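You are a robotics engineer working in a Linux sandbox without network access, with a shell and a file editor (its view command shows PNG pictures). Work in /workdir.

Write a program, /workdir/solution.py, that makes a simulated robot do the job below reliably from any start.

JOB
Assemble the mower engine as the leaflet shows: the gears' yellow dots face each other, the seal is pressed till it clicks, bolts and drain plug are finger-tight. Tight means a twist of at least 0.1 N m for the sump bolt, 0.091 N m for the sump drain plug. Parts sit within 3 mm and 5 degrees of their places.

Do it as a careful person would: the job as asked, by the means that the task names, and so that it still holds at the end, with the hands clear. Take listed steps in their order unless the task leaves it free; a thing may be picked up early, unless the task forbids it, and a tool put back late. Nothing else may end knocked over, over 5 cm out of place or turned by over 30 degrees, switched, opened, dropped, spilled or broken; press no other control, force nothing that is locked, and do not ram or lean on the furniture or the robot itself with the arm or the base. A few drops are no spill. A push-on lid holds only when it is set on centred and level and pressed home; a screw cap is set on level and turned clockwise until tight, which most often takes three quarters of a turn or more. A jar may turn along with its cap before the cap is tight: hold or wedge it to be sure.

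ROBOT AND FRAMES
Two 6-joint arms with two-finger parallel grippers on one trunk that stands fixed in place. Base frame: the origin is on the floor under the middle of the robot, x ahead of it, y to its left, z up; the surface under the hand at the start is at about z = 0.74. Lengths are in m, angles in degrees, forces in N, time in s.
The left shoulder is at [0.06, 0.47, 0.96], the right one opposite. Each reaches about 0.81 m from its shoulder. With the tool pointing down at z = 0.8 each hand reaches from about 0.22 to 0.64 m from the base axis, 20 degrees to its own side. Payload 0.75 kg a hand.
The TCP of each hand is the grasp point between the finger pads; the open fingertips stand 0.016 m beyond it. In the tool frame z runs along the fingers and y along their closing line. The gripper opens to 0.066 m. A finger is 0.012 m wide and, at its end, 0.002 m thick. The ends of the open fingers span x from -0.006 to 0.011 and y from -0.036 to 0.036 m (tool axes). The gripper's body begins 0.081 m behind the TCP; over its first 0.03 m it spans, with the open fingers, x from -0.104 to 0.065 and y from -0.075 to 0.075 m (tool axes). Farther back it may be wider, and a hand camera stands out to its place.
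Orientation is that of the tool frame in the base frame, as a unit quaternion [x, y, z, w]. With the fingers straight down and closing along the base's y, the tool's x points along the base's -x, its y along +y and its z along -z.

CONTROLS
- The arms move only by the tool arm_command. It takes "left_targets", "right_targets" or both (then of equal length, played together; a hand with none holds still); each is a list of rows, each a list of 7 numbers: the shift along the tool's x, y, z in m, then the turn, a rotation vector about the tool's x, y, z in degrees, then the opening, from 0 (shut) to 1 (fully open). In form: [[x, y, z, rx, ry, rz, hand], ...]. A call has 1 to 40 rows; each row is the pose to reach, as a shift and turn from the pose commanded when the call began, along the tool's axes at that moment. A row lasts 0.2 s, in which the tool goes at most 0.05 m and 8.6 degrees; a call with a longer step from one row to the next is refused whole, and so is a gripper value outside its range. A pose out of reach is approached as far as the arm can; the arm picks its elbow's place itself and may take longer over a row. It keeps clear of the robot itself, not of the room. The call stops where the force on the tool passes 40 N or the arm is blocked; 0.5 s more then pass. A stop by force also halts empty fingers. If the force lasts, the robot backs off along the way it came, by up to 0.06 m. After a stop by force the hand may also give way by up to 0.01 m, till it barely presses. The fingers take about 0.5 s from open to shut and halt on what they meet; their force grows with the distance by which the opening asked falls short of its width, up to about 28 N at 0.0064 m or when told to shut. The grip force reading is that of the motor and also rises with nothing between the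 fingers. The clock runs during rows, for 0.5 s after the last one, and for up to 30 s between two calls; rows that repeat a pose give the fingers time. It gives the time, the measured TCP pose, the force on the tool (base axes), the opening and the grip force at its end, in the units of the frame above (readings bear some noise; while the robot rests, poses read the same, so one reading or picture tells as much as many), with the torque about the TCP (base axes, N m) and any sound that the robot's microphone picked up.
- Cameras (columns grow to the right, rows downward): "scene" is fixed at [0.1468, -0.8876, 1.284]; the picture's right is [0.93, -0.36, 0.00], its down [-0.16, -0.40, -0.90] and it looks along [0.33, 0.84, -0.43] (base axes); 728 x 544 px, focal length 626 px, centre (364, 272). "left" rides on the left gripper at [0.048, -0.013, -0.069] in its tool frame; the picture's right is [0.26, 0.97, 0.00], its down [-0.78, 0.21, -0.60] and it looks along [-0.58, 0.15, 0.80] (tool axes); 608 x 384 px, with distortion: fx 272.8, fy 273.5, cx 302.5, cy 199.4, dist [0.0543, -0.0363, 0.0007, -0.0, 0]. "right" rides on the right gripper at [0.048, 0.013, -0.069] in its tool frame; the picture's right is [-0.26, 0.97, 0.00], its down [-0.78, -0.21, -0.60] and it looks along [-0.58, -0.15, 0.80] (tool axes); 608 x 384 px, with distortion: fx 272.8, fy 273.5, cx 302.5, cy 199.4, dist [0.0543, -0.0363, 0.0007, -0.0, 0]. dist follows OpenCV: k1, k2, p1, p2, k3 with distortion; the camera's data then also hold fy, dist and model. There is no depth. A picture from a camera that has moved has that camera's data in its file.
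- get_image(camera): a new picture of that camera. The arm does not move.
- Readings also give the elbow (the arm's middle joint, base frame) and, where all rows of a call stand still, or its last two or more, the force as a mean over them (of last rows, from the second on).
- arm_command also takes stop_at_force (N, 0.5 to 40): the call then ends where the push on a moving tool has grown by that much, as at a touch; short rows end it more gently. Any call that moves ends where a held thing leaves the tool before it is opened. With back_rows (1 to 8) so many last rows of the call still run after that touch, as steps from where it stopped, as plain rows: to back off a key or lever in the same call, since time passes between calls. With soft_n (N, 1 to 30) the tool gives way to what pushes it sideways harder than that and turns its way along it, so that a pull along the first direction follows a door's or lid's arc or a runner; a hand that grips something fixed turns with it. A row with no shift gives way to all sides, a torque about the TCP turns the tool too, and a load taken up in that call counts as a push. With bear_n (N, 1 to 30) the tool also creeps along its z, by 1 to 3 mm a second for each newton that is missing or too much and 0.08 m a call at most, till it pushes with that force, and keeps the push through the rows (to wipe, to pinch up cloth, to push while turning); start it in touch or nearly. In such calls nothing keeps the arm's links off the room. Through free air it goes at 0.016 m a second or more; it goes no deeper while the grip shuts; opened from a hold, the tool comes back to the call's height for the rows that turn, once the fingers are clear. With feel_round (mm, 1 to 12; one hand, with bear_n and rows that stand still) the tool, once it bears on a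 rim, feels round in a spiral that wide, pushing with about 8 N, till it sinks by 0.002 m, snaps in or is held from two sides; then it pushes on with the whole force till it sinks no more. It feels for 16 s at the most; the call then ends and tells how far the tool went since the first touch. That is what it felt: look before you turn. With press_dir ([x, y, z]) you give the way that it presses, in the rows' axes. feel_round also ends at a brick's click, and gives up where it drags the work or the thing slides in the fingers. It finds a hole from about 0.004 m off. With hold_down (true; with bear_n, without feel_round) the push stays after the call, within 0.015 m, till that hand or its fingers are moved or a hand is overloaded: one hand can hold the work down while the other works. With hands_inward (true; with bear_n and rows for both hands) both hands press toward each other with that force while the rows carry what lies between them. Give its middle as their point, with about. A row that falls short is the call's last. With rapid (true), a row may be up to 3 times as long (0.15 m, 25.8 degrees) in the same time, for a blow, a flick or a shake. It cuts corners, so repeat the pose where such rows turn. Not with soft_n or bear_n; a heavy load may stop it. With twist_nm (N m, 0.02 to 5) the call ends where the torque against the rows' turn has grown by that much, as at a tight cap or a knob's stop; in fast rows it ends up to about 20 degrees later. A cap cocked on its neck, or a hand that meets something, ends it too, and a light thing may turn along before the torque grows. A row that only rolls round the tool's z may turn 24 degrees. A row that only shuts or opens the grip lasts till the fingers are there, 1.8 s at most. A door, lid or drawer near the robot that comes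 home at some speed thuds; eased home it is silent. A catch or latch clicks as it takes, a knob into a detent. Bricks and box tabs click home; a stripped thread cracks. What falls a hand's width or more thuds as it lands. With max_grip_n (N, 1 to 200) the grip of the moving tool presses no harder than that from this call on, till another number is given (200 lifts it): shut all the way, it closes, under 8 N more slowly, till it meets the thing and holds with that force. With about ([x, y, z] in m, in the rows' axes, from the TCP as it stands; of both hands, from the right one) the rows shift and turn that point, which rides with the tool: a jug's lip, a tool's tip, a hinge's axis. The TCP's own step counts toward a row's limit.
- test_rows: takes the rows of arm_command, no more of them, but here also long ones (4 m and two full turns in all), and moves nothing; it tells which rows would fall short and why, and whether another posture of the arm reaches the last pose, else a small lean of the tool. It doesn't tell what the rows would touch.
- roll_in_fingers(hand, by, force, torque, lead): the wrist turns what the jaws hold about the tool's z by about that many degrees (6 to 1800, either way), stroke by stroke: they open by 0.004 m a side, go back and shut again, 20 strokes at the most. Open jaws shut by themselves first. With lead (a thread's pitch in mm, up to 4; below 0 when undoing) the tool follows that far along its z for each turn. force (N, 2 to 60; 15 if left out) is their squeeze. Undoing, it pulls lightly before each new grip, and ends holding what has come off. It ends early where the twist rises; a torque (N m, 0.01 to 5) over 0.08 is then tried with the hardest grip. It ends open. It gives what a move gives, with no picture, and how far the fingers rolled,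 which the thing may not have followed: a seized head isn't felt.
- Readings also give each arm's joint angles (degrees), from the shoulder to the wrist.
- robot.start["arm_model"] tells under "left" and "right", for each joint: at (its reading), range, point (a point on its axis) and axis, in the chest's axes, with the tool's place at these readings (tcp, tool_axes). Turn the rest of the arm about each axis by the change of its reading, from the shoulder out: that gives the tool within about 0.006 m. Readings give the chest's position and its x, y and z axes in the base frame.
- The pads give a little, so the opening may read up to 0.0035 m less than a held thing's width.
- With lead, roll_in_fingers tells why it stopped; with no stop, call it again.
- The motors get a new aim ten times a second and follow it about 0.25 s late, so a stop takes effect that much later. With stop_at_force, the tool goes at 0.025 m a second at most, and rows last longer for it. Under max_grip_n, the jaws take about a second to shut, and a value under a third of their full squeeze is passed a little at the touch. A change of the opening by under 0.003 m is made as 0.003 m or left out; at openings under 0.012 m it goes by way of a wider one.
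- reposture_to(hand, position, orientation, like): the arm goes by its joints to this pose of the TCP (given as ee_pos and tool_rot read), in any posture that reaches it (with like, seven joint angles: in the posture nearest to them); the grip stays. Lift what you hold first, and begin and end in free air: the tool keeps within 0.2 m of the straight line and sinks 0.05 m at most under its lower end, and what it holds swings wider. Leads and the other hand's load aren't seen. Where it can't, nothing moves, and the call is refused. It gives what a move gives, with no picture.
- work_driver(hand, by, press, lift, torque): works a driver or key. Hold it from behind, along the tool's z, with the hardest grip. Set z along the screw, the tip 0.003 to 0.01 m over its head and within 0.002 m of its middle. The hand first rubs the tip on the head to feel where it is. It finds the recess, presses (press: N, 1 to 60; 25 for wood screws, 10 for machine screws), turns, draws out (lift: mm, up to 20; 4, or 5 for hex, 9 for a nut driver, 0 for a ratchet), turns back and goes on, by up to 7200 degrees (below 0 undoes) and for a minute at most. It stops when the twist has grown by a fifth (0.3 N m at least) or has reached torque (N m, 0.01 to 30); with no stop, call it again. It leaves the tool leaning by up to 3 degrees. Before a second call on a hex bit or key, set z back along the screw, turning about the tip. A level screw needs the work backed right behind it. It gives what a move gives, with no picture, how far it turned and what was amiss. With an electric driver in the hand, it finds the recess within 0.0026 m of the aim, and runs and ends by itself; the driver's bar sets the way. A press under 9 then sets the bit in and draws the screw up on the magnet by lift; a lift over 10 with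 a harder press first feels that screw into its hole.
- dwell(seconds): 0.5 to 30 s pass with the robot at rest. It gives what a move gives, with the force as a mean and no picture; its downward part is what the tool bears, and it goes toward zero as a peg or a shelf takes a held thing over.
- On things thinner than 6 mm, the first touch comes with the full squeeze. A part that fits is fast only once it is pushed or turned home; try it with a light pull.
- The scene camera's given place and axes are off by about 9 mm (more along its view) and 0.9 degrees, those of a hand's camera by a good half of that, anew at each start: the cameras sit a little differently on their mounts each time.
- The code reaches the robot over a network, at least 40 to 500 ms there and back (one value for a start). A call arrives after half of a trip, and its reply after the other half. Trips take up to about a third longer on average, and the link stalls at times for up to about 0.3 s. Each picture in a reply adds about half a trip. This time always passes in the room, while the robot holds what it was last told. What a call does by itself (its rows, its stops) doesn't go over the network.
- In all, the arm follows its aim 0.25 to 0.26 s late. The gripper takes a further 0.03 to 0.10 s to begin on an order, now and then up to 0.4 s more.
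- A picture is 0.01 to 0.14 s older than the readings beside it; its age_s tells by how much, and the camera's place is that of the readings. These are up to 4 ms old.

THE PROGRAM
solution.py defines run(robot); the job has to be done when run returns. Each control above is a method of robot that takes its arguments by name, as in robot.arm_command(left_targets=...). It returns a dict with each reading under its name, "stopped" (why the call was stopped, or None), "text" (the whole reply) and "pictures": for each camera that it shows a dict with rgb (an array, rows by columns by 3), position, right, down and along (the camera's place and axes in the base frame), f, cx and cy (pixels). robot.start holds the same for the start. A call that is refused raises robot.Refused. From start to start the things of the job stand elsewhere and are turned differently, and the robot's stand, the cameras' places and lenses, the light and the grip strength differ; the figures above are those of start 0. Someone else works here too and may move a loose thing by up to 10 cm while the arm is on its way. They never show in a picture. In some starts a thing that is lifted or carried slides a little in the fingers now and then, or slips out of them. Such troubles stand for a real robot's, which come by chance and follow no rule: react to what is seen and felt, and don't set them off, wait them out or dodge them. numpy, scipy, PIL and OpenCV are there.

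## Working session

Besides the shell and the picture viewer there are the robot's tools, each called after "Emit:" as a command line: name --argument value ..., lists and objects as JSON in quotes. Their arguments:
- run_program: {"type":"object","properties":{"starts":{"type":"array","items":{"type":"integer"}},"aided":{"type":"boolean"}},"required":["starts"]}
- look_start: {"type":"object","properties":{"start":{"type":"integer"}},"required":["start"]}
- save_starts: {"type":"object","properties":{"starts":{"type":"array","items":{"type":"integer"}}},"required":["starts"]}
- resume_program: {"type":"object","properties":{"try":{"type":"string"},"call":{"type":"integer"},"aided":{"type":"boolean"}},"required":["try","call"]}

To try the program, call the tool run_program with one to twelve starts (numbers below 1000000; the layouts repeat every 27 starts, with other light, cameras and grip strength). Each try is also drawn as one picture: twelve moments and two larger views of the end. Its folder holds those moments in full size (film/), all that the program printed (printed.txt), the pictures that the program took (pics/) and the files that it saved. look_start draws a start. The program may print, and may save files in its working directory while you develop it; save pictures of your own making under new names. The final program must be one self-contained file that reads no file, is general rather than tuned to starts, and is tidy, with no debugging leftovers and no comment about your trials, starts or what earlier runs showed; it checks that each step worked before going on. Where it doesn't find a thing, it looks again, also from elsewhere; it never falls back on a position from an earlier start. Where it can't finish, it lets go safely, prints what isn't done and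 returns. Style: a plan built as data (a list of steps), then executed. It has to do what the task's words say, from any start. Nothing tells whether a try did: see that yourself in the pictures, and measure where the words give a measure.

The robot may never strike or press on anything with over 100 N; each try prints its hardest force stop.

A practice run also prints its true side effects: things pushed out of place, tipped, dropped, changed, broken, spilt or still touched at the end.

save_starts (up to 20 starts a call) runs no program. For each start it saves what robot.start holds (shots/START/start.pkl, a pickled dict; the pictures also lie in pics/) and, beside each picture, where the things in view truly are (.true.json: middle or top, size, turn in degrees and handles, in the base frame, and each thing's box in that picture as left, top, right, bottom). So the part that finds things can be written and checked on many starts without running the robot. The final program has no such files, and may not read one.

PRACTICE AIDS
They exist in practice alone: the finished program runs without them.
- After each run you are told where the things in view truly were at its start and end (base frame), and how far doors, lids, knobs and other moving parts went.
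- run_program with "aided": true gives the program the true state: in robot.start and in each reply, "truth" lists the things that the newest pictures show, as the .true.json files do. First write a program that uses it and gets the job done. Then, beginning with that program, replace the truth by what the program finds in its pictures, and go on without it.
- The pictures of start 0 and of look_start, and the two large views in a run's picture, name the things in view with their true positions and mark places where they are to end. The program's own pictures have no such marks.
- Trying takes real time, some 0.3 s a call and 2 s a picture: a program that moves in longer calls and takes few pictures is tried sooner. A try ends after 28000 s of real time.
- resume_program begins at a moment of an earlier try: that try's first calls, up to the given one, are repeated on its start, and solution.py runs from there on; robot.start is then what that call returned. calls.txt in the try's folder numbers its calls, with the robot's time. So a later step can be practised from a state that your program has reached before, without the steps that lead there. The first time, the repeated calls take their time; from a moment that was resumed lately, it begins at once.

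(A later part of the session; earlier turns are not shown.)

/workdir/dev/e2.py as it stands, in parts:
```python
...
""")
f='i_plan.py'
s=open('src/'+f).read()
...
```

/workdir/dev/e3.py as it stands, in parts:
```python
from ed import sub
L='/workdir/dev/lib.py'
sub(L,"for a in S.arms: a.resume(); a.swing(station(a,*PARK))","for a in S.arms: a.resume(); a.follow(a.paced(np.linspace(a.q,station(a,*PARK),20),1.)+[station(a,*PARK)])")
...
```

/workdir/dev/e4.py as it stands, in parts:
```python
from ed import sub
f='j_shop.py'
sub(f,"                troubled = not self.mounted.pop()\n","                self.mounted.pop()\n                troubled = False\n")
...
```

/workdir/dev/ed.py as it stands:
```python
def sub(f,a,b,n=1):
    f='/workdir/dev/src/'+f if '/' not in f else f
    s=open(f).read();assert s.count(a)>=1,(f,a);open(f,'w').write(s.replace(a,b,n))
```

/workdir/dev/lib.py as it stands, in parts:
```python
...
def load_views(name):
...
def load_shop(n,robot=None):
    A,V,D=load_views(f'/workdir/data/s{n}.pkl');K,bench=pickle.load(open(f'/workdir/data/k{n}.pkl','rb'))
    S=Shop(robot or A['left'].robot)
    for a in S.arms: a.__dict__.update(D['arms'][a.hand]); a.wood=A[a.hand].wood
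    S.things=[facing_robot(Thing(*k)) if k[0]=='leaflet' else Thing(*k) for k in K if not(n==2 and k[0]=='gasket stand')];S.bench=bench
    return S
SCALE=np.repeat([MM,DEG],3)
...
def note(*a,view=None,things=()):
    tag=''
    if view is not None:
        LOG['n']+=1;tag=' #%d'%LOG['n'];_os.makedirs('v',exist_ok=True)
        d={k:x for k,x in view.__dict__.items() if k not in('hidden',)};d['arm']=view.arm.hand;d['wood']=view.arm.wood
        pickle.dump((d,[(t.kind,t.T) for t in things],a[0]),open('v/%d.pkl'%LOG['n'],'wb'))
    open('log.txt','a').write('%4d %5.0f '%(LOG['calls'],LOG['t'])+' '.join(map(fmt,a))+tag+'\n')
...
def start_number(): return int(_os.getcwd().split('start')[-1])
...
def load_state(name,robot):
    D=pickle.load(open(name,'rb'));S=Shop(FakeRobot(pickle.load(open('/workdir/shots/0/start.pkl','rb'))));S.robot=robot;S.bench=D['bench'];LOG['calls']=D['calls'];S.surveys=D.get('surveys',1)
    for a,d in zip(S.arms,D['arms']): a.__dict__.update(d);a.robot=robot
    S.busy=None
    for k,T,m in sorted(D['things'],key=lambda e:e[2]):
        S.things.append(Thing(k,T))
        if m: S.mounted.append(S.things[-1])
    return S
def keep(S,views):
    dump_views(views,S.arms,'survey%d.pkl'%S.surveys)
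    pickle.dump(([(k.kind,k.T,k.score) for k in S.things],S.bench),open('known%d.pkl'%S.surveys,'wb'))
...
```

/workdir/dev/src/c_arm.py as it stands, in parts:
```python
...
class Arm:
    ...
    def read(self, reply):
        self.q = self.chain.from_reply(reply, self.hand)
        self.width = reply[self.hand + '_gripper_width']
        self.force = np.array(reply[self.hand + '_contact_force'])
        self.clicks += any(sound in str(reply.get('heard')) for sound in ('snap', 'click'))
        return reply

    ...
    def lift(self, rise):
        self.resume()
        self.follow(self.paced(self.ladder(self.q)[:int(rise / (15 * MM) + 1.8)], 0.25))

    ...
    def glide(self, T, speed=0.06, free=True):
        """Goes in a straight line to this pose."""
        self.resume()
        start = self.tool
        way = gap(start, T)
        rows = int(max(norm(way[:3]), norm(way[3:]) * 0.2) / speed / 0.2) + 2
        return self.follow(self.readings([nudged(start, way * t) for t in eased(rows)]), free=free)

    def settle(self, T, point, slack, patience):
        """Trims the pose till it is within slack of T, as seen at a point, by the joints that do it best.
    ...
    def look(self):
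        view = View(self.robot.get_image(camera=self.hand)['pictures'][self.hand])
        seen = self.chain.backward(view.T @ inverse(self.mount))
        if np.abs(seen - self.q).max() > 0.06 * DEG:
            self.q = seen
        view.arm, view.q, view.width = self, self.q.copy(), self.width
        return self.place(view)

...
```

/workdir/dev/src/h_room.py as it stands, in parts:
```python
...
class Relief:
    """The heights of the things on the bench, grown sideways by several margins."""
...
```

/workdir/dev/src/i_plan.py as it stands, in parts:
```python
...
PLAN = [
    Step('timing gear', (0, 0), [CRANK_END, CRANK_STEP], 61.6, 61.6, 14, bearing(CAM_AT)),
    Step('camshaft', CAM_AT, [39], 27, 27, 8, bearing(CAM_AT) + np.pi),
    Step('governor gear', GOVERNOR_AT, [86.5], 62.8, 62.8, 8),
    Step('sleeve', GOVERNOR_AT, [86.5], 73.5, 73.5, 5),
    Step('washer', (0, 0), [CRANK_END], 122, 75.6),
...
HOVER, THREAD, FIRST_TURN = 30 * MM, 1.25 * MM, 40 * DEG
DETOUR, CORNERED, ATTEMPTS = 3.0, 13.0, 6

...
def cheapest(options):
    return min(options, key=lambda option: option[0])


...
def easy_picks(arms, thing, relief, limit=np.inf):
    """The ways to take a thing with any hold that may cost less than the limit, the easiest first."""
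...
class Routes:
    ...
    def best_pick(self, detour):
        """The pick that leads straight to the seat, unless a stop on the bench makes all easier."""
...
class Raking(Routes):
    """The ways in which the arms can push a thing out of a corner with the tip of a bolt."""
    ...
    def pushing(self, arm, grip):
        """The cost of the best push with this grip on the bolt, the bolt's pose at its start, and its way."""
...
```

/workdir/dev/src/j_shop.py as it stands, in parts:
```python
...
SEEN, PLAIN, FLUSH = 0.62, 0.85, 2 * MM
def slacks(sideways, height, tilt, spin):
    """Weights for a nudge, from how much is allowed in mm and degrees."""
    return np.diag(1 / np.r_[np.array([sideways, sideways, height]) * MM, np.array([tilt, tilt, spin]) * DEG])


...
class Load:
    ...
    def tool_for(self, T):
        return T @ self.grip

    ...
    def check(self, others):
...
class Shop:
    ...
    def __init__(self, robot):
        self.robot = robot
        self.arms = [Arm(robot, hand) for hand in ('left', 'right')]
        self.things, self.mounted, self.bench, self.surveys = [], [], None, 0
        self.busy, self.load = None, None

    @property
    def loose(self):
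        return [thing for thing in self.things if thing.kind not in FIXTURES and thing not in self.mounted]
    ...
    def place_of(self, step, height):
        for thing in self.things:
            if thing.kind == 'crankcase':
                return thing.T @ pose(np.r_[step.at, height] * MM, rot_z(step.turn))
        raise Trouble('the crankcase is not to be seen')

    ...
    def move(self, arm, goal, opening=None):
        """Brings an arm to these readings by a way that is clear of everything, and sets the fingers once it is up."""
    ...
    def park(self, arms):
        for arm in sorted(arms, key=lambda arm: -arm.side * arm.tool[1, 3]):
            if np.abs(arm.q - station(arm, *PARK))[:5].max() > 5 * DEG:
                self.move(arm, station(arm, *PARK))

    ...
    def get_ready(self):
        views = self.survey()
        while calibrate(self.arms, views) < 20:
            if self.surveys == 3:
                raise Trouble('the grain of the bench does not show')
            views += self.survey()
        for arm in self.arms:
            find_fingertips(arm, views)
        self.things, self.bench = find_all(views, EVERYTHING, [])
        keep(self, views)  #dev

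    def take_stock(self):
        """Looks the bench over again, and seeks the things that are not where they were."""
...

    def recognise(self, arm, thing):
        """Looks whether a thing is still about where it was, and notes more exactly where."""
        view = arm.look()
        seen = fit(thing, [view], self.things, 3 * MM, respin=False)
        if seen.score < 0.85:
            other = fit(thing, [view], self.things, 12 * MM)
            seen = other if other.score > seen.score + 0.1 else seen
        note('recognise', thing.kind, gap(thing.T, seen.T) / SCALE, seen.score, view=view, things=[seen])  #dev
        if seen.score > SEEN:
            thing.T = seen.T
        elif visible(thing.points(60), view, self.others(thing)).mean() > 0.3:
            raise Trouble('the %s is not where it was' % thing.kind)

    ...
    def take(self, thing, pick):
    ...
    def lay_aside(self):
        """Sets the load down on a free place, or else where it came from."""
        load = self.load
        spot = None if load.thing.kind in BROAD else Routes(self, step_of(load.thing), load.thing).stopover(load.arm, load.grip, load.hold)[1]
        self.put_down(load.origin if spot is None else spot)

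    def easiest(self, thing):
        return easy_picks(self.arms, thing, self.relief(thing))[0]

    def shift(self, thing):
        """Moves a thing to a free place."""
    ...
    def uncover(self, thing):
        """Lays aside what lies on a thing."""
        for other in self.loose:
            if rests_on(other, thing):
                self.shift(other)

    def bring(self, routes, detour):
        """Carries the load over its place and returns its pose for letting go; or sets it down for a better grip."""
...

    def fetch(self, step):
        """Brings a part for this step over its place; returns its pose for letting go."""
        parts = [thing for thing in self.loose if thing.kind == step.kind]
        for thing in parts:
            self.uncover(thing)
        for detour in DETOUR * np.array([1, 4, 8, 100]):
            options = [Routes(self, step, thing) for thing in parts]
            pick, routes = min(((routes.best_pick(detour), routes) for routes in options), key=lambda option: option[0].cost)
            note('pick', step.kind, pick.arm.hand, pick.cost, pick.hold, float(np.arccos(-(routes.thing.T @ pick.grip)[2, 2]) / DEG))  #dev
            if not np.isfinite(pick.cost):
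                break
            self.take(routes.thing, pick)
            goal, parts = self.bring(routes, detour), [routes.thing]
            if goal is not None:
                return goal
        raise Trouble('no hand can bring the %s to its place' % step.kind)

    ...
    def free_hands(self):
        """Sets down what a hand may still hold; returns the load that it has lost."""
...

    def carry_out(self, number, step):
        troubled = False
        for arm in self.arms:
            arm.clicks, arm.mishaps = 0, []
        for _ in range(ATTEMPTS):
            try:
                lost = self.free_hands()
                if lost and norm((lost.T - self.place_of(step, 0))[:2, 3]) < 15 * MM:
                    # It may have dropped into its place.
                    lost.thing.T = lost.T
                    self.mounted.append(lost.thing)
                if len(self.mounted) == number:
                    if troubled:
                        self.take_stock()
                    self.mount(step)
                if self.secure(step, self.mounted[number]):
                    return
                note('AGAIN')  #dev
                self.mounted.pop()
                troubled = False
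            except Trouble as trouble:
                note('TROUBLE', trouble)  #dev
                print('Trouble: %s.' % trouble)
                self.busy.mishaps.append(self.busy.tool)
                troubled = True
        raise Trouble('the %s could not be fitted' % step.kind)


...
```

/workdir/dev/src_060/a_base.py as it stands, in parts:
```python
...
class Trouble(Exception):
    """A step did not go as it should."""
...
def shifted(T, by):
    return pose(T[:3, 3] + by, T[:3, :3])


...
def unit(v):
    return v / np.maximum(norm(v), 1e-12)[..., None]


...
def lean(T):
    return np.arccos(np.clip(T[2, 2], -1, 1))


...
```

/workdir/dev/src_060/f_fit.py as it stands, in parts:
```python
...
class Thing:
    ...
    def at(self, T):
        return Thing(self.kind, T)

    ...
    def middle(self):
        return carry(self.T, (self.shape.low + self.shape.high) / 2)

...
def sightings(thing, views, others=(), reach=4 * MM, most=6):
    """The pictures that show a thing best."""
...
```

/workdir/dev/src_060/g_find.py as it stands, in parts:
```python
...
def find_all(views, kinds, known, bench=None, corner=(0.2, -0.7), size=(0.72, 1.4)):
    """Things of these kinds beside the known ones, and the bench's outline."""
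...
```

```bash
cd /workdir/dev; cat src/c_arm.py
```

```text
# ---------------------------------------------------------------------------- arms

OPEN, SHOULDER = 66 * MM, np.eye(6)[1]
FINGER = np.array([(9.0, 0, 15.2), (-0.3, 0, 14.9), (-1.7, 0, 13.2), (8.8, 2.1, 14.2), (-1.2, 2.1, 13.6),
                   (-22.8, 5.9, -45.5), (20, 5, -40), (20.6, 27.7, -44.4), (-14, 24, -45),
                   (-26, 8, -60), (14, 8, -60), (15, 30, -60), (-18, 30, -60)]) * MM


def finger_corners(width):
    """The corners of the two fingers in the tool's frame."""
    return [(FINGER + [0, width / 2, 0]) * [1, side, 1] for side in (1, -1)]


def eased(count):
    return [t * t * (3 - 2 * t) for t in np.arange(1, count + 1) / count]


class Arm:
    """One arm with its camera. Its poses are true ones, by way of the calibrated errors."""

    # joint zeros, camera's place and turn, give under weight, base's place and lean, link lengths
    SPREAD = np.r_[np.array([0.7, 0.7, 0.7, 4, 3, 2]) * DEG, [5 * MM] * 3, np.array([0.5, 0.5, 0.1]) * DEG,
                   np.array([0.1, 0.15, 0.1]) * DEG, [2 * MM] * 3, [0.3 * DEG] * 2, [1 * MM] * 2]
    # how far a joint trails its aim, how much it gives to a N m, and how its resting place scatters
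    PLAY = np.array([0.15, 0.75, 0.38, 0.15, 0.17, 0.15]) * DEG
    GIVE = np.array([0, 0.195, 0.08, 0.5, 0.5, 0]) * DEG
    SPRING = np.array([1.3, 0.26, 0.14, 3, 0.8, 3]) * DEG
    SCATTER = np.array([0.06, 0.1, 0.11, 0.08, 0.13, 0.1]) * DEG
    # the torque (N m) against which the shoulder still rises freely
    STRENGTH = 9.35

    def __init__(self, robot, hand):
        self.robot, self.hand = robot, hand
        self.side = -1 if hand == 'left' else 1
        self.chain = Chain(self.side, np.array([0.06, -0.47 * self.side, 0.96]))
        self.errors, self.tips, self.wood, self.clicks = np.zeros(len(self.SPREAD)), np.eye(4), None, 0
        self.read(robot.start)
        self.mount = inverse(self.chain.forward(self.q)) @ View(robot.start['pictures'][hand]).T
        self.aim, self.sure, self.opening, self.burden = self.q.copy(), False, OPEN, 0.0
        self.leads, self.mishaps = np.array([-self.PLAY, self.PLAY]), []

    def read(self, reply):
        self.q = self.chain.from_reply(reply, self.hand)
        self.width = reply[self.hand + '_gripper_width']
        self.force = np.array(reply[self.hand + '_contact_force'])
        self.clicks += any(sound in str(reply.get('heard')) for sound in ('snap', 'click'))
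        return reply

    def hand_pose(self, q, e):
        bent = q + e[:6] + np.r_[0, e[12:14], 0, e[14], 0] * self.chain.weight(q)
        T = turned(self.chain.links(bent, e[20:22])[0], rot([e[18], e[19], 0]), self.chain.shoulder)
        return shifted(T, e[15:18])

    def camera_pose(self, q, errors=None):
        e = self.errors if errors is None else errors
        return self.hand_pose(q, e) @ nudged(self.mount, e[6:12])

    def tool_pose(self, q):
        return self.hand_pose(q, self.errors) @ self.tips

    @property
    def tool(self):
        return self.tool_pose(self.q)

    @property
    def strained(self):
        return self.chain.strain(self.q, self.tool, self.burden) > self.STRENGTH

    def joints_for(self, T):
        """The readings at which the tool truly has this pose; None out of reach."""
        q = self.rough_joints(T)
        if self.chain.leeway(q) < -5 * DEG:
            return None
        for _ in range(3):
            q = q + np.linalg.solve(self.chain.jacobian(q + self.errors[:6]), gap(self.tool_pose(q), T))
        return q if self.chain.leeway(q) > 0 and norm(gap(self.tool_pose(q), T)) < 1e-4 else None

    def rough_joints(self, T):
        moved = T.copy()
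        moved[..., :3, 3] -= self.errors[15:18] + T[..., :3, 2] * self.tips[2, 3]
        return self.chain.backward(moved) - self.errors[:6]

    def sag(self, q):
        """The joints give twice as much to a load as to the weight that their motors know of."""
        return -self.GIVE * self.chain.weight(q, 2 * self.burden)

    def rows_between(self, a, b):
        way = gap(self.chain.forward(a), self.chain.forward(b))
        rolls_only = np.abs(a - b)[:5].max() < 1e-9
        return max(norm(way[:3]) / 0.042, norm(way[3:]) / ((18 if rolls_only else 7.5) * DEG), np.abs(a - b).max() / (18 * DEG), 1e-6)

    def bridged(self, aims):
        """These aims, with more between those that are too far apart for one row."""
        return [q for a, b in zip([self.aim, *aims], aims) for q in np.linspace(a, b, int(self.rows_between(a, b) / 1.1) + 2)[1:]]

    def send(self, aims, opening=None, **options):
        """Plays joint aims as rows; says whether all of them ran."""
        aims, opening = self.bridged(aims), self.opening if opening is None else opening
        for first in range(0, len(aims), 40):
            back = inverse(self.chain.forward(self.aim))
            steps = [back @ self.chain.forward(q) for q in aims[first:first + 40]]
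            rows = [[*map(float, T[:3, 3]), *map(float, rotvec(T[:3, :3]) / DEG), float(np.clip(opening / OPEN, 0, 1))]
                    for T in steps]
            self.reply = self.read(self.robot.arm_command(**{self.hand + '_targets': rows}, **options))
            self.aim, self.opening = aims[first:first + 40][-1], opening
            trace(self)  #dev
            if self.reply['stopped'] or 'out of reach' in self.reply['text']:
                self.aim, self.sure = self.q + self.sag(self.q), False
                return False
        return True

    def resume(self):
        """Makes the commanded pose known again after a stop."""
        if not self.sure:
            self.aim = self.q + self.sag(self.q)
            T = self.chain.forward(self.aim)
            try:
                self.read(self.robot.reposture_to(hand=self.hand, position=T[:3, 3].tolist(),
                                                  orientation=Rotation.from_matrix(T[:3, :3]).as_quat().tolist()))
                self.sure = True
            except self.robot.Refused:
                pass

    def follow(self, path, extra=0.0, free=True, **options):
        """Leads the joints through these readings, each by as much as its friction asks."""
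        self.resume()
        steps = np.diff([self.q, *path], axis=0)
        travel = np.abs(steps).sum(0)
        lead, aims = self.leads.mean(0), []
        for q, step in zip(path, steps):
            lead = np.where((travel > 0.04 * DEG) & (step != 0), np.where(step > 0, self.leads[1], self.leads[0]), lead)
            aims.append(q + self.sag(q) + lead + extra)
        ran = self.send(aims, **options)
        if ran and free:
            short = np.clip(path[-1] - self.q, -0.5 * DEG, 0.5 * DEG) * (travel > 1.5 * DEG)
            self.leads += short * (0.15 * (self.leads == lead) + 0.1)
        return ran

    def paced(self, way, pace):
        """Rows along a close-set way of readings, with a gentle start and end."""
        rows = np.cumsum([0, *map(self.rows_between, way, way[1:])])
        count = int(rows[-1] / pace) + 4
        speeds = np.minimum(np.minimum(np.arange(count), np.arange(count)[::-1]) + 0.7, 3)
        return list(np.array([np.interp(np.cumsum(speeds) / speeds.sum() * rows[-1], rows, joint) for joint in np.transpose(way)]).T)

    def ladder(self, q):
        """Readings from these straight up, or up by the shoulder where the arm cannot."""
        rungs = [q]
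        while len(rungs) < 15:
            higher = self.joints_for(shifted(self.tool_pose(rungs[-1]), UP * 15 * MM))
            steady = higher is not None and np.abs(higher - rungs[-1]).max() < 12 * DEG and higher[2] > min(rungs[-1][2], 28 * DEG)
            rungs.append(higher if steady else rungs[-1] - SHOULDER * 1.5 * DEG)
        return rungs

    def lift(self, rise):
        self.resume()
        self.follow(self.paced(self.ladder(self.q)[:int(rise / (15 * MM) + 1.8)], 0.25))

    def readings(self, poses):
        path = [self.joints_for(T) for T in poses]
        if any(q is None for q in path):
            raise Trouble('the %s arm does not reach' % self.hand)
        return path

    def glide(self, T, speed=0.06, free=True):
        """Goes in a straight line to this pose."""
        self.resume()
        start = self.tool
        way = gap(start, T)
        rows = int(max(norm(way[:3]), norm(way[3:]) * 0.2) / speed / 0.2) + 2
        return self.follow(self.readings([nudged(start, way * t) for t in eased(rows)]), free=free)

    def settle(self, T, point, slack, patience):
        """Trims the pose till it is within slack of T, as seen at a point, by the joints that do it best.

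        The rows of slack weigh a nudge. As the joints come to rest by chance, the slack grows with the tries.
        """
        in_tool, extra = carry(inverse(T), point), np.zeros(6)
        for attempt in range(4 * patience):
            here = self.tool @ pose(in_tool)
            miss = slack @ gap(here, T @ pose(in_tool))
            if norm(miss) < 1 + (attempt / patience) ** 2:
                return
            J = slack @ self.chain.jacobian(self.q + self.errors[:6], here[:3, 3])
            options, stiff = [], self.chain.strain(self.q, here, self.burden) > self.STRENGTH + 0.4
            for chosen in np.array(list(itertools.product((0, 1), repeat=6)))[1:]:
                A = J * chosen
                step = np.linalg.solve(A.T @ A + np.eye(6) / (10 * DEG) ** 2, A.T @ miss)
                if step[1] >= 0 or not stiff:
                    options.append((norm(miss - A @ step) ** 2 + ((A * self.SCATTER) ** 2).sum(), step))
            goal = self.q + min(options, key=lambda option: option[0])[1]
            if not self.follow([goal], extra):
                break
            extra = 0.8 * extra + 0.35 * np.clip(goal - self.q, -0.4 * DEG, 0.4 * DEG)
        raise Trouble('the %s arm is held up' % self.hand)

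    def arc(self, q, point):
        """The nudge of a point of the tool, and the joints' turn, as the shoulder alone lifts it by a metre."""
        nudge = self.chain.jacobian(q + self.errors[:6], point)[:, 1]
        return nudge / nudge[2], SHOULDER / nudge[2]

    def poise(self, T, point, slack, height=3 * MM):
        """Settles just above a pose, on the arc along which the shoulder alone takes a point of the tool down to it."""
        q, = self.readings([T])
        nudge, turn = self.arc(q, point)
        above, upward = self.tool_pose(q + turn * height), np.eye(6)[2]
        self.glide(above, 0.03)
        self.settle(above, point + nudge[:3] * height, slack @ (np.eye(6) - np.outer(nudge - upward, upward)), 10)

    def dip(self, depth):
        """Goes down by the shoulder alone, which strays least."""
        turn = self.arc(self.q, self.tool[:3, 3])[1]
        self.follow([self.q - turn * depth * t for t in eased(6)], free=False)

    def bear(self, T, force, rows=4):
        """Leans on what the tool touches at this pose with a straight force."""
        self.resume()
        q, = self.readings([T])
        torque = self.chain.jacobian(q + self.errors[:6])[:3].T @ force
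        aim = q + self.sag(q) + self.SPRING * torque + self.PLAY * np.tanh(self.SPRING * torque / self.PLAY)
        return self.send([self.aim + (aim - self.aim) * t for t in eased(rows)] + [aim])

    def shove(self, T, most, stray=np.inf):
        """Leans on what lies under the tool, harder whenever it sinks no more, till the tool is down at this pose, strays or clicks."""
        clicks = self.clicks
        for force in range(2, most + 1, 3):
            before = np.inf
            while 0 < (height := self.tool[2, 3] - T[2, 3]) < before - 0.5 * MM:
                ran, before = self.bear(shifted(T, UP * height), -UP * force), height
                note('bear', force, gap(T, self.tool) / SCALE, self.force)  #dev
                if not ran or norm(gap(T, self.tool)[:2]) > stray or self.clicks > clicks or self.force[2] > max(most + 5, 31):
                    return

    def relax(self):
        self.bear(self.tool, np.zeros(3), 3)

    def haul(self, T):
        """Lifts a heavy load to the height of this pose and draws it in till the shoulder has strength to spare.

        Far out the shoulder only creeps, so the elbow does the lifting.
        """
        across = np.cross(UP, unit((T[:3, 3] - self.chain.shoulder) * [1, 1, 0]))
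        kept, free = np.vstack([np.r_[across, 0, 0, 0], np.eye(6)[2:]]), [0, 2, 3, 4, 5]
        for _ in range(250):
            below = T[2, 3] - self.tool[2, 3]
            if not self.strained and below < 12 * MM:
                return
            for rise in (30 * MM, 10 * MM, 0, -10 * MM):
                q, goal = self.q.copy(), shifted(T, UP * min(rise - below, 0))
                for _ in range(3):
                    q[free] += np.linalg.solve((kept @ self.chain.jacobian(q))[:, free], kept @ gap(self.tool_pose(q), goal))
                if self.chain.leeway(q) > -3 * DEG:
                    break
            aim = q + self.sag(q) - SHOULDER * 2.3 * DEG
            if not self.send([self.aim + (aim - self.aim) * t for t in eased(6)] + [aim] * 24):
                break
            note('haul', self.q / DEG, self.tool[2, 3] - T[2, 3], float(self.chain.strain(self.q, self.tool, self.burden)))  #dev
        raise Trouble('the %s arm cannot lift its load' % self.hand)

    def grip(self, opening):
        self.send([self.aim] * 3, opening)

    def pinch(self, width):
        """Shuts the fingers softly. Once they are on their way it asks for a little more, or the motor would add a jolt."""
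        self.grip(width + 5 * MM)
        # The fingers' zero drifts, and they go to whole millimetres.
        width += MM * (self.width < width + 4.78 * MM)
        self.opening = width + 0.6 * MM
        rows = [[0, 0, 0, 0, 0, 0.2, width / OPEN]] + [[0] * 6 + [self.opening / OPEN]] * 3
        self.reply = self.read(self.robot.arm_command(**{self.hand + '_targets': rows}))
        self.sure = self.sure and not self.reply['stopped']

    def roll(self, angle, opening, **options):
        """Sets the fingers, then rolls them clockwise; says whether they got all the way."""
        return self.send([self.aim] * 2 + [self.aim + np.eye(6)[5] * self.side * angle], opening, **options)

    def look(self):
        view = View(self.robot.get_image(camera=self.hand)['pictures'][self.hand])
        seen = self.chain.backward(view.T @ inverse(self.mount))
        if np.abs(seen - self.q).max() > 0.06 * DEG:
            self.q = seen
        view.arm, view.q, view.width = self, self.q.copy(), self.width
        return self.place(view)

    def place(self, view):
        view.tool, view.T = self.tool_pose(view.q), self.camera_pose(view.q)
        view.hide([carry(view.tool, corners) for corners in finger_corners(view.width)])
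        return view
```

```bash
cd /workdir/dev; cat src/g_find.py; grep -n "^def \|^class \|    def " src/f_fit.py src/b_camera.py
```

```text
# ---------------------------------------------------------------------------- finding things

# Chromas against that of the bench, and how widely each strays.
GREY, BLUE, GREEN = (-0.24, -0.25, 0.13), (-0.85, -0.72, 0.4), (-0.7, 0.12, 0.3)
YELLOW, RED, WOODEN = (-0.05, 0.52, 0.2), (0.3, -0.2, 0.3), (-0.03, 0.08, 0.2)

# How a kind looks: its colour, how many times it repeats in a turn (0: round), the leans (degrees)
# at which it comes to rest, the score of its edges when it fits, and the radius (mm) of its dot.
Looks = namedtuple('Looks', 'colour repeats leans score dot', defaults=(0,))
LOOKS = {
    'crankcase': Looks(GREY, 1, (0,), 0.78), 'leaflet': Looks(GREY, 1, (0,), 0.7), 'cover': Looks(GREY, 1, (0,), 0.78),
    'gasket': Looks(GREEN, 1, (0,), 0.85), 'camshaft': Looks(GREY, 1, (0, 49.5, 126), 0.55, 34),
    'pulley': Looks(YELLOW, 0, (0,), 0.79), 'bearing': Looks(RED, 0, (0,), 0.85), 'washer': Looks(YELLOW, 0, (0,), 0.88),
    'sleeve': Looks(BLUE, 0, (0, 90), 0.8), 'timing gear': Looks(GREY, 1, (0,), 0.55, 16.6), 'seal': Looks(GREY, 0, (0,), 0.86),
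    'governor gear': Looks(GREY, 2, (0,), 0.45), 'plug': Looks(YELLOW, 6, (0, 104, 55), 0.58),
    'rack': Looks(WOODEN, 1, (0,), 0.85), 'gasket stand': Looks(WOODEN, 2, (0,), 0.75), 'washer stand': Looks(WOODEN, 2, (0,), 0.65),
    'bolt': Looks(GREY, 6, (82,), 0.58), 'dowel': Looks(GREY, 0, (0, 90), 0.65),
}
FIXTURES = ('crankcase', 'leaflet', 'rack', 'gasket stand', 'washer stand')
KEYED, THREADED, BROAD = ('timing gear', 'camshaft', 'gasket', 'cover'), ('bolt', 'plug'), ('gasket', 'cover')
SLIM = ('sleeve', 'dowel', 'bolt', 'plug')
EVERYTHING = [*LOOKS, 'bolt', 'bolt', 'bolt', 'dowel']
NEXT_TEETH = np.arange(-8, 9) * DEG


def feet(kind):
    """The points of a part that have to find their holes or pins."""
    return np.c_[DOWELS_AT, [0, 0]] * MM if kind in BROAD else np.zeros((1, 3))


def likeness(tint, colour):
    return np.exp(-((tint[..., 0] - colour[0]) ** 2 + (tint[..., 1] - colour[1]) ** 2) / (2 * colour[2] ** 2))


def set_on_bench(thing):
    """The thing, turned as it is, resting on the bench with its middle over the origin."""
    return thing.at(shifted(thing.T, [*-thing.middle[:2], BENCH - thing.points(3000)[:, 2].min()]))


class Plan:
    """The bench from above, layer by layer: the level edges and the colours that the pictures agree on."""

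    def __init__(self, views, corner, size):
        self.views, self.corner, self.shape = views, np.array(corner), np.round(np.divide(size, 2 * MM)).astype(int) * 2
        self.layers, self.open = {}, np.ones(self.shape, np.float32)

    def cells(self, points):
        return np.round((points[..., :2] - self.corner) / MM).astype(np.int32)

    def bench(self):
        """The corners of the bench's top, by its colour and its edges."""
        layer, options = self.layer(0, 2), []
        wood = np.clip(layer[..., 2] * 8 + 1, -1, 1) * np.any(layer != 0, -1)
        for turn in np.arange(-2, 2.1, 0.4) * DEG:
            corners = np.array([(1, 1), (1, -1), (-1, -1), (-1, 1)]) * BENCH_SIZE / 2 @ rot_z(turn)[:2, :2].T
            inside, sides = np.zeros((2, 321, 521), np.float32)
            cells = np.round(corners[:, ::-1] / (2 * MM)).astype(np.int32) + [260, 160]
            cv2.fillConvexPoly(inside, cells, 1)
            for k in range(4):
                cv2.line(sides, cells[k - 1], cells[k], (-1) ** k)
            score = sum(cv2.filter2D(image, -1, kernel / np.abs(kernel).sum(), borderType=cv2.BORDER_CONSTANT)
                        for image, kernel in ((wood, inside), (layer[..., 0], sides)))
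            options.append((score.max(), corners + self.corner + np.array(np.unravel_index(score.argmax(), score.shape)) * 2 * MM))
        return max(options, key=lambda option: option[0])[1]

    def restrict(self, outline, inside):
        """From now on looks only well inside a convex outline, or well outside it."""
        mask = cv2.fillConvexPoly(np.zeros(self.shape, np.uint8), cv2.convexHull(self.cells(outline)[:, ::-1].copy()), 1)
        self.open *= mask if inside else 1 - cv2.dilate(mask, np.ones((7, 7)))

    def layer(self, height, cell=1):
        """Edges as vectors of twice their angle, and tints, at this many millimetres."""
        if (height, cell) not in self.layers:
            self.layers[height, cell] = self.gather(height) if cell == 1 else \
                cv2.GaussianBlur(self.layer(height), (0, 0), 1.2)[::cell, ::cell] * np.float32([2, 2, 1, 1])
        return self.layers[height, cell]

    def gather(self, height):
        total = np.zeros((*self.shape, 5), np.float32)
        for view in self.views:
            over = view.eye[2] - BENCH - height * MM
            first, last = (np.clip((view.eye[:2] + k * over - self.corner) / MM, 0, self.shape).astype(int) for k in (-1.3, 1.3))
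            if (last - first).min() < 8:
                continue
            corner = self.corner + first * MM
            top, valid = view.plan_view(corner, last - first, MM, BENCH + height * MM)
            smooth = cv2.GaussianBlur(np.sqrt(top + np.float32(6)) @ Sighting.BLEND.T, (0, 0), 0.7)
            dx, dy = (cv2.Sobel(smooth, cv2.CV_32F, k, 1 - k, scale=1 / 8) for k in (0, 1))
            xx, xy, yy = (np.einsum('ijk,ijk->ij', a, b) for a, b in ((dx, dx), (dx, dy), (dy, dy)))
            x, y = (((corner[k] - view.eye[k] + np.arange((last - first)[k]) * MM) / over) ** 2 for k in (0, 1))
            weight = (valid / (1 + x[:, None] + y) ** 3 / over ** 2).astype(np.float32)
            share = weight / (xx + yy + 0.1)
            total[first[0]:last[0], first[1]:last[1]] += np.dstack(
                [(yy - xx) * share, -2 * xy * share, view.tint(top)[..., :2] * weight[..., None], weight])
        return total[..., :4] / (total[..., 4:] + 0.1)

    def match(self, thing, cell):
        """How well a thing's edges and colour fit with it over each cell instead of over the origin."""
        half = int(thing.radius / MM / cell) + 8

        def stamp(points, values):
            kernel = np.zeros((2 * half + 1,) * 2, np.float32)
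            np.add.at(kernel, tuple(np.round(points[:, :2] / MM / cell).astype(int).T + half), values)
            return kernel

        def layer_of(points):
            return int(np.median(points[:, 2] - BENCH) / MM / 4 + 0.5) * 4

        points, along = thing.shape.outline(carry(inverse(thing.T), thing.middle + UP))
        points, along = carry(thing.T, points), along @ thing.T[:3, :3].T
        height = layer_of(points)
        near = np.abs(points[:, 2] - BENCH - height * MM) < 6 * MM
        layer, angle = self.layer(height, cell), 2 * bearing(along[near].T)
        body = thing.points(20000)
        inside = (stamp(body[np.abs(body[:, 2] - BENCH - height * MM) < 10 * MM], 1) > 0).astype(np.float32)
        whole = (stamp(body, 1) > 0).astype(np.float32)
        around = cv2.dilate(whole, np.ones((3, 3)), iterations=5) - cv2.dilate(whole, np.ones((3, 3)))
        colour = LOOKS[thing.kind].colour
        terms = [(likeness(layer[..., 2:], colour) * (colour is not WOODEN), inside / inside.sum() - 0.8 * around / around.sum()),
                 (layer[..., 0], stamp(points[near], np.cos(angle) / len(angle))),
                 (layer[..., 1], stamp(points[near], np.sin(angle) / len(angle)))]
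        mask = self.open[::cell, ::cell]
        return mask * sum(cv2.filter2D(image * mask, -1, kernel, borderType=cv2.BORDER_CONSTANT) for image, kernel in terms)

    def guesses(self, kind, tilt, known):
        """The likeliest poses of a kind at one lean, apart from where known things are."""
        looks, size = LOOKS[kind], Thing(kind, pose()).radius
        cell = 2 if size > 30 * MM else 1
        whole = 2 * np.pi / (1 if tilt else looks.repeats) if tilt or (looks.repeats and not looks.dot and size > 20 * MM) else 1e-3
        trials = [set_on_bench(Thing(kind, pose(rotation=rot_z(turn) @ rot_y(tilt))))
                  for turn in np.arange(0, whole, np.clip(4 * MM / size, 2.5 * DEG, 15 * DEG))]
        best, which = -1.0, 0
        for i, trial in enumerate(trials):
            score = self.match(trial, cell)
            best, which = np.maximum(best, score), np.where(score > best, i, which)
        peaks = np.argwhere((best == cv2.dilate(best, np.ones((13, 13)))) & (best > 0.1))
        for peak in peaks[np.argsort(-best[tuple(peaks.T)])]:
            trial, place = trials[which[tuple(peak)]], self.corner + peak * cell * MM
            if overlap(trial.at(shifted(trial.T, [*place, 0 if kind in FIXTURES else 14 * MM])), known) < 0.3:
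                yield trial.at(shifted(trial.T, [*place, 0]))


def overlap(thing, others):
    """The share of a thing that lies in others."""
    points = thing.points(150)
    inside = np.zeros(len(points), bool)
    for other in others:
        if other is not thing and norm(other.middle - thing.middle) < other.radius + thing.radius:
            inside |= other.holds(points)
    return inside.mean()


def rests_on(thing, other):
    covered = np.any([thing.holds(other.points() + UP * rise * MM) for rise in range(1, 8)], axis=0)
    return thing.middle[2] > other.middle[2] + MM and covered.mean() > 0.015


def tints(points, sights, others):
    """The mean tint at each of these points with how often it is washed out by glare, and which of them are seen."""
    total, count = np.zeros((len(points), 4)), np.zeros(len(points))
    for s in sights:
        seen = visible(points, s.view, others)
        rgb = sample(s.view.rgb, s.view.project(points[seen]))
        total[seen] += np.c_[s.view.tint(rgb), rgb.max(1) > 245]
        count += seen
    return total / np.maximum(count, 1)[:, None], count > 0


def spun(T, angle):
    return T @ pose(rotation=rot_z(angle))


def face_dot(thing, sights, others):
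    """Turns a gear's pose so that its dot lies on the spot that is brighter and yellower than both its sides."""
    turns, radius = np.arange(0, 360, 2) * DEG, LOOKS[thing.kind].dot
    ring = np.c_[circle(radius * MM, count=180), np.full(180, thing.shape.faces[:, 2].min() + MM)]
    tint, seen = tints(carry(thing.T, ring), sights, others)
    shine, aside = np.where(seen, tint[:, 1] + tint[:, 2], -np.inf), round(5.5 / radius / (2 * DEG))
    sides = np.maximum(np.roll(shine, aside), np.roll(shine, -aside))
    dot = np.maximum(shine - np.maximum(sides, np.median(shine[seen]) if seen.any() else 0) - 0.15, 0)
    peak = turns[(dot + np.roll(dot, 1) + np.roll(dot, -1)).argmax()]
    near = wrap(turns - peak)
    weight = dot * (np.abs(near) < 4.5 / radius)
    face_dot.last = dot.max(), dot[np.abs(near) > 8 / radius].max()  #dev
    return spun(thing.T, peak + (weight @ near) / (weight.sum() + 1e-9)), dot.max() > 0.1


def rate(thing, sights, others):
    """About 1 for a thing whose edges and colour the pictures show."""
    looks = LOOKS[thing.kind]
    body = thing.shape.faces if lean(thing.T) < 0.3 else thing.shape.cloud[::len(thing.shape.cloud) // 150 | 1]
    tint, seen = tints(carry(thing.T, body) + 0.5 * MM * UP, sights, [o for o in others if o is not thing])
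    colour = np.maximum(likeness(tint, looks.colour), 0.7 * tint[:, 3])[seen].mean() if seen.any() else 0.0
    thing.parts = search([thing.T], sights)[1], colour  #dev
    return search([thing.T], sights)[1] / looks.score * min(1.0, 0.3 + colour / (0.7 if looks.colour is not RED else 0.5))


def fit(thing, views, others, reach=4 * MM, rises=(0,), respin=True):
    """The thing where the pictures show it, within reach of where it is thought to be."""
    looks, fitted = LOOKS[thing.kind], thing.at(thing.T)
    others = [o for o in others if o is not thing]
    lying, grain = lean(thing.T) > 20 * DEG, max(MM, reach / 5)
    sights = sightings(fitted, views, others, reach + max(rises) + thing.radius / 5)
    if not sights:
        return fitted
    poses = [fitted.T]
    if lying or (looks.repeats and not looks.dot and thing.radius > 20 * MM):
        poses = [turned(fitted.T, rot_z(k * grain / thing.radius), thing.middle) for k in range(-3, 4)]
    if respin and looks.dot:
        poses = [spun(T, k * 0.6 / looks.dot) for T in poses for k in range(-3, 5)][::3 if lying else 2]
    fitted.T, _ = search(poses, sights, lattice(reach, grain, rises), grain)
    dotted = True
    for _ in range(2):
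        if respin and looks.dot:
            fitted.T, dotted = face_dot(fitted, sights, others)
        elif respin and looks.repeats > 1 and looks.colour is not WOODEN:
            turns = np.arange(0, 360 / looks.repeats, 12) * DEG
            fitted.T, _ = search([spun(fitted.T, turn) for turn in turns], sights, lattice(MM, MM))
        sights = sightings(fitted, views, others)
        if looks.dot:
            fitted.T, _ = search([spun(fitted.T, turn) for turn in NEXT_TEETH], sights, lattice(0.5 * MM, 0.5 * MM))
        raised = len(sights) > 1 and (lying or fitted.T[2, 3] > BENCH + MM)
        likely = freedom((2, 2, 1.5 if raised else 0.2), (2, 2, 3) if raised else (0, 0, 3 * bool(looks.repeats)))
        if lying and looks.repeats:
            likely = np.vstack([likely, np.r_[0, 0, 0, fitted.T[:3, 2] * 4 * DEG]])
        fitted.T = refine(fitted.T, sights, likely)
    fitted.score = rate(fitted, sights, others) * (1.0 if dotted else 0.7)
    return fitted


def perches(gasket):
    """The poses of the gasket on its seat, and with either eye or both on top of a dowel."""
    yield gasket.T
    first, second = carry(gasket.T, feet(gasket.kind))
    for (one, other), roll in itertools.product(np.array([(11, 0), (0, 11), (11, 11)]) * MM, np.arange(-8, 9, 4) * DEG):
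        along = unit(second - first + UP * (other - one))
        yield shifted(turned(gasket.T, rot(along * roll) @ righting(unit(second - first), along), first), UP * one)


def fit_on_axis(thing, views, others, highest):
    """The thing where the pictures show it: in its place, or up to so much above it."""
    if thing.kind == 'gasket':
        poses, turns = perches(thing), np.arange(-3, 4) * DEG
        steps, grain, likely = lattice(6 * MM, 1.5 * MM), 2 * MM, freedom((3, 3, 3), (3, 3, 2))
    else:
        poses = [shifted(thing.T, UP * rise) for rise in np.arange(0, highest + 3 * MM, 6 * MM)]
        turns = NEXT_TEETH if thing.kind in KEYED else np.arange(0, 60 if thing.kind in THREADED else 1, 10) * DEG
        steps, grain = lattice(0.5 * MM, 0.5 * MM, np.arange(-3, 4) * MM), MM
        likely = freedom((0.4, 0.4, 2), (0.2, 0.2, 2 * bool(LOOKS[thing.kind].repeats)))
    fits = []
    for T in poses:
        seen = thing.at(T)
        sights = sightings(seen, views, others, 12 * MM)
        if thing.kind == 'washer' and T[2, 3] > thing.T[2, 3] + 10 * MM:
            # It may hang askew on the shaft.
            tilts = [T @ pose(rotation=rot(level(way * DEG) * tilt * DEG)) for way in range(0, 360, 30) for tilt in (8, 16)]
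            seen.T = refine(search([T, *tilts], sights, steps, grain)[0], sights, freedom((1.5, 1.5, 2), (6, 6, 0)), (5, 3, 2, 1.5))
        else:
            seen.T = refine(search([spun(T, turn) for turn in turns], sights, steps, grain)[0], sights, likely)
        seen.score = rate(seen, sightings(seen, views, others), others) - 0.04 * bool(fits)
        fits.append(seen)
    return max(fits, key=lambda seen: seen.score)


def find(plan, kind, count, known):
    """The best fitting things of a kind, best first, that do not lie in known things or in each other."""
    size = Thing(kind, pose()).radius
    fits, found = [], []
    for tilt in LOOKS[kind].leans:
        for guess in itertools.islice(plan.guesses(kind, tilt * DEG, known), count + (3 if size > 80 * MM else 7 if size > 20 * MM else 18)):
            thing = fit(guess, plan.views, known)
            if kind not in FIXTURES and (thing.score < 0.93 or overlap(thing, known) > 0.1):
                fits.append(fit(guess, plan.views, known, rises=np.arange(0, 25, 2) * MM))
                fits[-1].score *= 0.95
            fits.append(thing)
            found = []
            for thing in sorted(fits, key=lambda t: -t.score):
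                if overlap(thing, known + found) < 0.3 and not any(other.surrounds(thing.middle) for other in known + found):
                    found.append(thing)
            if sum(thing.score > 0.85 for thing in found) >= count:
                return found
    return found


def facing_robot(leaflet):
    """The leaflet is found by its foot, which looks the same from behind."""
    return leaflet if leaflet.T[0, 0] > 0 else leaflet.at(turned(leaflet.T, rot_z(np.pi), leaflet.middle))


def stand_under(gasket):
    return Thing('gasket stand', pose([*carry(gasket.T, [3 * MM, -25 * MM, 0])[:2], BENCH], rot_z(bearing(gasket.T[:, 0]))))


def find_all(views, kinds, known, bench=None, corner=(0.2, -0.7), size=(0.72, 1.4)):
    """Things of these kinds beside the known ones, and the bench's outline."""
    plan, found = Plan(views, corner, size), []
    bench = plan.bench() if bench is None else bench
    plan.restrict(bench + unit(bench - bench.mean(0)) * 12 * MM, inside=True)
    for kind in sorted(set(kinds), key=list(LOOKS).index):
        for leaflet in (thing for thing in known + found if thing.kind == 'leaflet'):
            plan.restrict(leaflet.points(20000), inside=False)
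        count = list(kinds).count(kind)
        if kind == 'gasket stand':
            fits = [fit(stand_under(thing), views, known + found) for thing in found if thing.kind == 'gasket']
        else:
            fits = find(plan, kind, count, known + found)
        report(kind, count, fits)  #dev
        found += [facing_robot(thing) if kind == 'leaflet' else thing
                  for thing in fits[:count] if thing.score > (0.65 if kind in FIXTURES else 0.55)]
    return found, bench
src/f_fit.py:5:class Thing:
src/f_fit.py:6:    def __init__(self, kind, T, score=0.0):
src/f_fit.py:9:    def at(self, T):
src/f_fit.py:12:    def points(self, count=300):
src/f_fit.py:15:    def holds(self, points):
src/f_fit.py:18:    def surrounds(self, point):
src/f_fit.py:26:    def middle(self):
src/f_fit.py:30:    def radius(self):
src/f_fit.py:33:    def blocks(self, points, eye):
src/f_fit.py:38:def visible(points, view, others):
src/f_fit.py:50:class Sighting:
src/f_fit.py:59:    def __init__(self, thing, view, others, reach):
src/f_fit.py:71:    def lay(self, T):
src/f_fit.py:80:    def blur(self, sigma):
src/f_fit.py:85:    def answer(self, uv, normal):
src/f_fit.py:91:    def nearest_edges(self, uv, normal, reach):
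src/f_fit.py:104:def sightings(thing, views, others=(), reach=4 * MM, most=6):
src/f_fit.py:106:    def merit(view):
src/f_fit.py:117:def search(poses, sights, steps=np.zeros((1, 6)), grain=0.0):
src/f_fit.py:130:def refine(T, sights, freedom, reaches=(3, 2, 1.5, 1.5)):
src/f_fit.py:151:def freedom(shift=(0, 0, 0), turn=(0, 0, 0), axes=np.eye(3), lever=(0, 0, 0)):
src/f_fit.py:158:def lattice(reach, grain, rises=(0,)):
src/f_fit.py:164:class Fingertips:
src/f_fit.py:167:    def __init__(self, view):
src/f_fit.py:173:    def outline(self, eye):
src/f_fit.py:177:def find_fingertips(arm, views):
src/b_camera.py:3:class View:
src/b_camera.py:6:    def __init__(self, picture):
src/b_camera.py:16:    def eye(self):
src/b_camera.py:19:    def project(self, points):
src/b_camera.py:29:    def hide(self, bodies, margin=3):
src/b_camera.py:38:    def sees(self, uv, margin=2):
src/b_camera.py:47:    def tint(self, rgb):
src/b_camera.py:51:    def plan_view(self, corner, shape, cell, height=BENCH):
src/b_camera.py:61:def sample(image, uv):
src/b_camera.py:70:def log_colour(rgb):
src/b_camera.py:77:def wood_colour(views):
src/b_camera.py:84:def grain_marks(view):
src/b_camera.py:107:def match_marks(a, b):
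src/b_camera.py:126:def on_bench(T, rays):
src/b_camera.py:135:def shared_marks(views):
src/b_camera.py:145:def calibrate(arms, views):
```

```bash
cd /workdir/dev; cat > /tmp/e1.py <<'X'
from ed import sub
sub('j_shop.py', """        self.busy, self.load = None, None

    @property
    def loose""", """        self.busy, self.load, self.views = None, None, []

    @property
    def loose""")
sub('j_shop.py', """        self.things, self.bench = find_all(views, EVERYTHING, [])
        keep(self, views)  #dev
""", """        self.views, (self.things, self.bench) = views, find_all(views, EVERYTHING, [])
        keep(self, views)  #dev
""")
sub('j_shop.py', """    def recognise(self, arm, thing):
""", """    def seek(self, thing):
        \"\"\"Finds a thing that has been pushed about, from those places of the survey that show its spot best.\"\"\"
        others, views = self.others(thing), []
        for view in sorted((sight.view for sight in sightings(thing, self.views, others)), key=self.views.index):
            self.park([arm for arm in self.arms if arm is not view.arm])
            self.move(view.arm, view.q)
            views.append(view.arm.look())
        found, _ = find_all(views, [thing.kind], others, self.bench, thing.middle[:2] - 0.12, (0.24, 0.24))
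        note('sought', thing.middle / MM, *[(t.kind, t.middle / MM, float(lean(t.T) / DEG), t.score) for t in found], view=views[0], things=found)  #dev
        if not found or found[0].score < SEEN:
            raise Trouble('the %s has rolled away' % thing.kind)
        thing.T = found[0].T

    def recognise(self, arm, thing):
""")
sub('j_shop.py', """    def fetch(self, step):
        \"\"\"Brings a part for this step over its place; returns its pose for letting go.\"\"\"
        parts = [thing for thing in self.loose if thing.kind == step.kind]
        for thing in parts:
            self.uncover(thing)
""", """    def rake(self, thing):
        \"\"\"Pushes a thing out of a corner with the tip of a bolt.\"\"\"
        bolts = [other for other in self.loose if other.kind == 'bolt' and other is not thing]
        for _ in range(10 * bool(bolts)):
            if self.load:
                routes = Raking(self, self.load.thing, thing)
            else:
                routes = Raking(self, min(bolts, key=lambda bolt: self.easiest(bolt).cost), thing)
                pick = routes.best_pick(DETOUR)
                note('rake with', pick.arm.hand, pick.cost, pick.hold, routes.least)  #dev
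                if not np.isfinite(pick.cost):
                    return
                self.take(routes.thing, pick)
            load, arm = self.load, self.load.arm
            if self.bring(routes, DETOUR) is None:
                continue
            cost, start, way = routes.pushing(arm, load.grip)
            if start is None:
                break
            tool = load.tool_for(start)
            note('stroke of', cost, start[:3, 3] / MM, way / MM, float(lean(start) / DEG), float(np.arccos(-tool[2, 2]) / DEG))  #dev
            arm.glide(shifted(tool, UP * routes.rise))
            arm.settle(shifted(tool, UP * routes.rise), start[:3, 3] + UP * routes.rise, slacks(1, 2, 2, 3), 4)
            arm.glide(tool, 0.03)
            arm.settle(tool, start[:3, 3], slacks(1.2, 0.8, 2, 3), 5)
            note('behind', gap(load.T, start) / SCALE, arm.force, view=arm.look(), things=[thing, load.thing.at(load.T)])  #dev
            arm.glide(shifted(tool, way), 0.02, free=False)
            note('raked', gap(load.T, shifted(start, way)) / SCALE, arm.force, view=arm.look(), things=[load.thing.at(load.T)])  #dev
            arm.lift(routes.rise)
            load.check(self.others(load.thing))
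            thing.T = shifted(thing.T, way - unit(way) * 8 * MM)
            self.seek(thing)
            note('now', self.easiest(thing).cost)  #dev
            if self.easiest(thing).cost < TIGHT:
                break
        if self.load:
            self.lay_aside()

    def make_room(self):
        \"\"\"Moves those parts to free places that the hands would hardly get at once the cover is on.\"\"\"
        closed, troubled = [Thing(step.kind, self.place_of(step, step.seat)) for step in PLAN if step.kind in ('cover', 'bolt')], False

        def hemmed_in(thing):
            relief = Relief(closed + [other for other in self.others(thing) if other.kind not in BROAD])
            return easy_picks(self.arms, thing, relief)[0].cost > TIGHT

        for _ in range(ATTEMPTS):
            try:
                self.free_hands()
                if troubled:
                    self.take_stock()
                options = [(self.easiest(thing).cost, thing) for thing in self.loose if thing.kind not in BROAD and hemmed_in(thing)]
                if not options:
                    return
                (cost, thing), troubled = cheapest(options), False
                note('hemmed in', *[(t.kind, c) for c, t in options])  #dev
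                self.shift(thing) if cost < CORNERED else self.rake(thing)
            except Trouble as trouble:
                troubled = self.mishap(trouble)

    def fetch(self, step):
        \"\"\"Brings a part for this step over its place; returns its pose for letting go.\"\"\"
        parts = [thing for thing in self.loose if thing.kind == step.kind]
        for thing in parts:
            self.uncover(thing)
        cost, thing = cheapest((self.easiest(thing).cost, thing) for thing in parts)
        if cost > CORNERED and step.kind not in BROAD:
            self.rake(thing)
""")
sub('j_shop.py', """    def carry_out(self, number, step):
        troubled = False
""", """    def mishap(self, trouble):
        \"\"\"Notes where something went wrong, so that the next try goes another way.\"\"\"
        note('TROUBLE', trouble)  #dev
        print('Trouble: %s.' % trouble)
        self.busy.mishaps.append(self.busy.tool)
        return True

    def carry_out(self, number, step):
        troubled = False
        if step.kind == 'gasket':
            self.make_room()
""")
sub('j_shop.py', """                note('TROUBLE', trouble)  #dev
                print('Trouble: %s.' % trouble)
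                self.busy.mishaps.append(self.busy.tool)
                troubled = True
        raise""", """                troubled = self.mishap(trouble)
        raise""")
sub('i_plan.py', "DETOUR, CORNERED, ATTEMPTS = 3.0, 13.0, 6", "DETOUR, TIGHT, CORNERED, ATTEMPTS = 3.0, 8.0, 13.0, 6")
X
python /tmp/e1.py 2>&1 || (cp /tmp/e1.py . && python e1.py); cat ed.py
python - <<'X'
import re
s=open('/workdir/dev/lib.py').read()
s=s.replace("""S.bench=bench
    return S""","""S.bench=bench;S.views=V
    for v in V: v.arm=[a for a in S.arms if a.hand==v.arm.hand][0]
    return S""")
s=s.replace("""    S.busy=None
    for k,T,m""","""    S.busy=None
    n=start_number() if 'start' in _os.getcwd() else int(name.split('start')[1].split('/')[0])
    S.views=load_views('/workdir/data/s%d.pkl'%n if _os.path.exists('/workdir/data/s%d.pkl'%n) else _os.path.dirname(name)+'/survey1.pkl')[1]
    for v in S.views: v.arm=[a for a in S.arms if a.hand==v.arm.hand][0]
    for k,T,m""")
open('/workdir/dev/lib.py','w').write(s)
X
sed -n 104,116p src/f_fit.py; grep -n "seek\|def rake" src/j_shop.py
```

```text
Traceback (most recent call last):
  File "/tmp/e1.py", line 1, in <module>
    from ed import sub
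ModuleNotFoundError: No module named 'ed'
def sub(f,a,b,n=1):
    f='/workdir/dev/src/'+f if '/' not in f else f
    s=open(f).read();assert s.count(a)>=1,(f,a);open(f,'w').write(s.replace(a,b,n))
def sightings(thing, views, others=(), reach=4 * MM, most=6):
    """The pictures that show a thing best."""
    def merit(view):
        return unit(view.eye - thing.middle)[2] - 4 * norm(view.eye - thing.middle)

    found, others = [], [o for o in others if o is not thing]
    for view in sorted(views, key=merit, reverse=True):
        if len(found) < most and visible(thing.points(24), view, ()).any():
            sighting = Sighting(thing, view, others, reach)
            found += [sighting] if sighting.count > 7 else []
    return found


239:        """Looks the bench over again, and seeks the things that are not where they were."""
254:    def seek(self, thing):
406:    def rake(self, thing):
437:            self.seek(thing)
```

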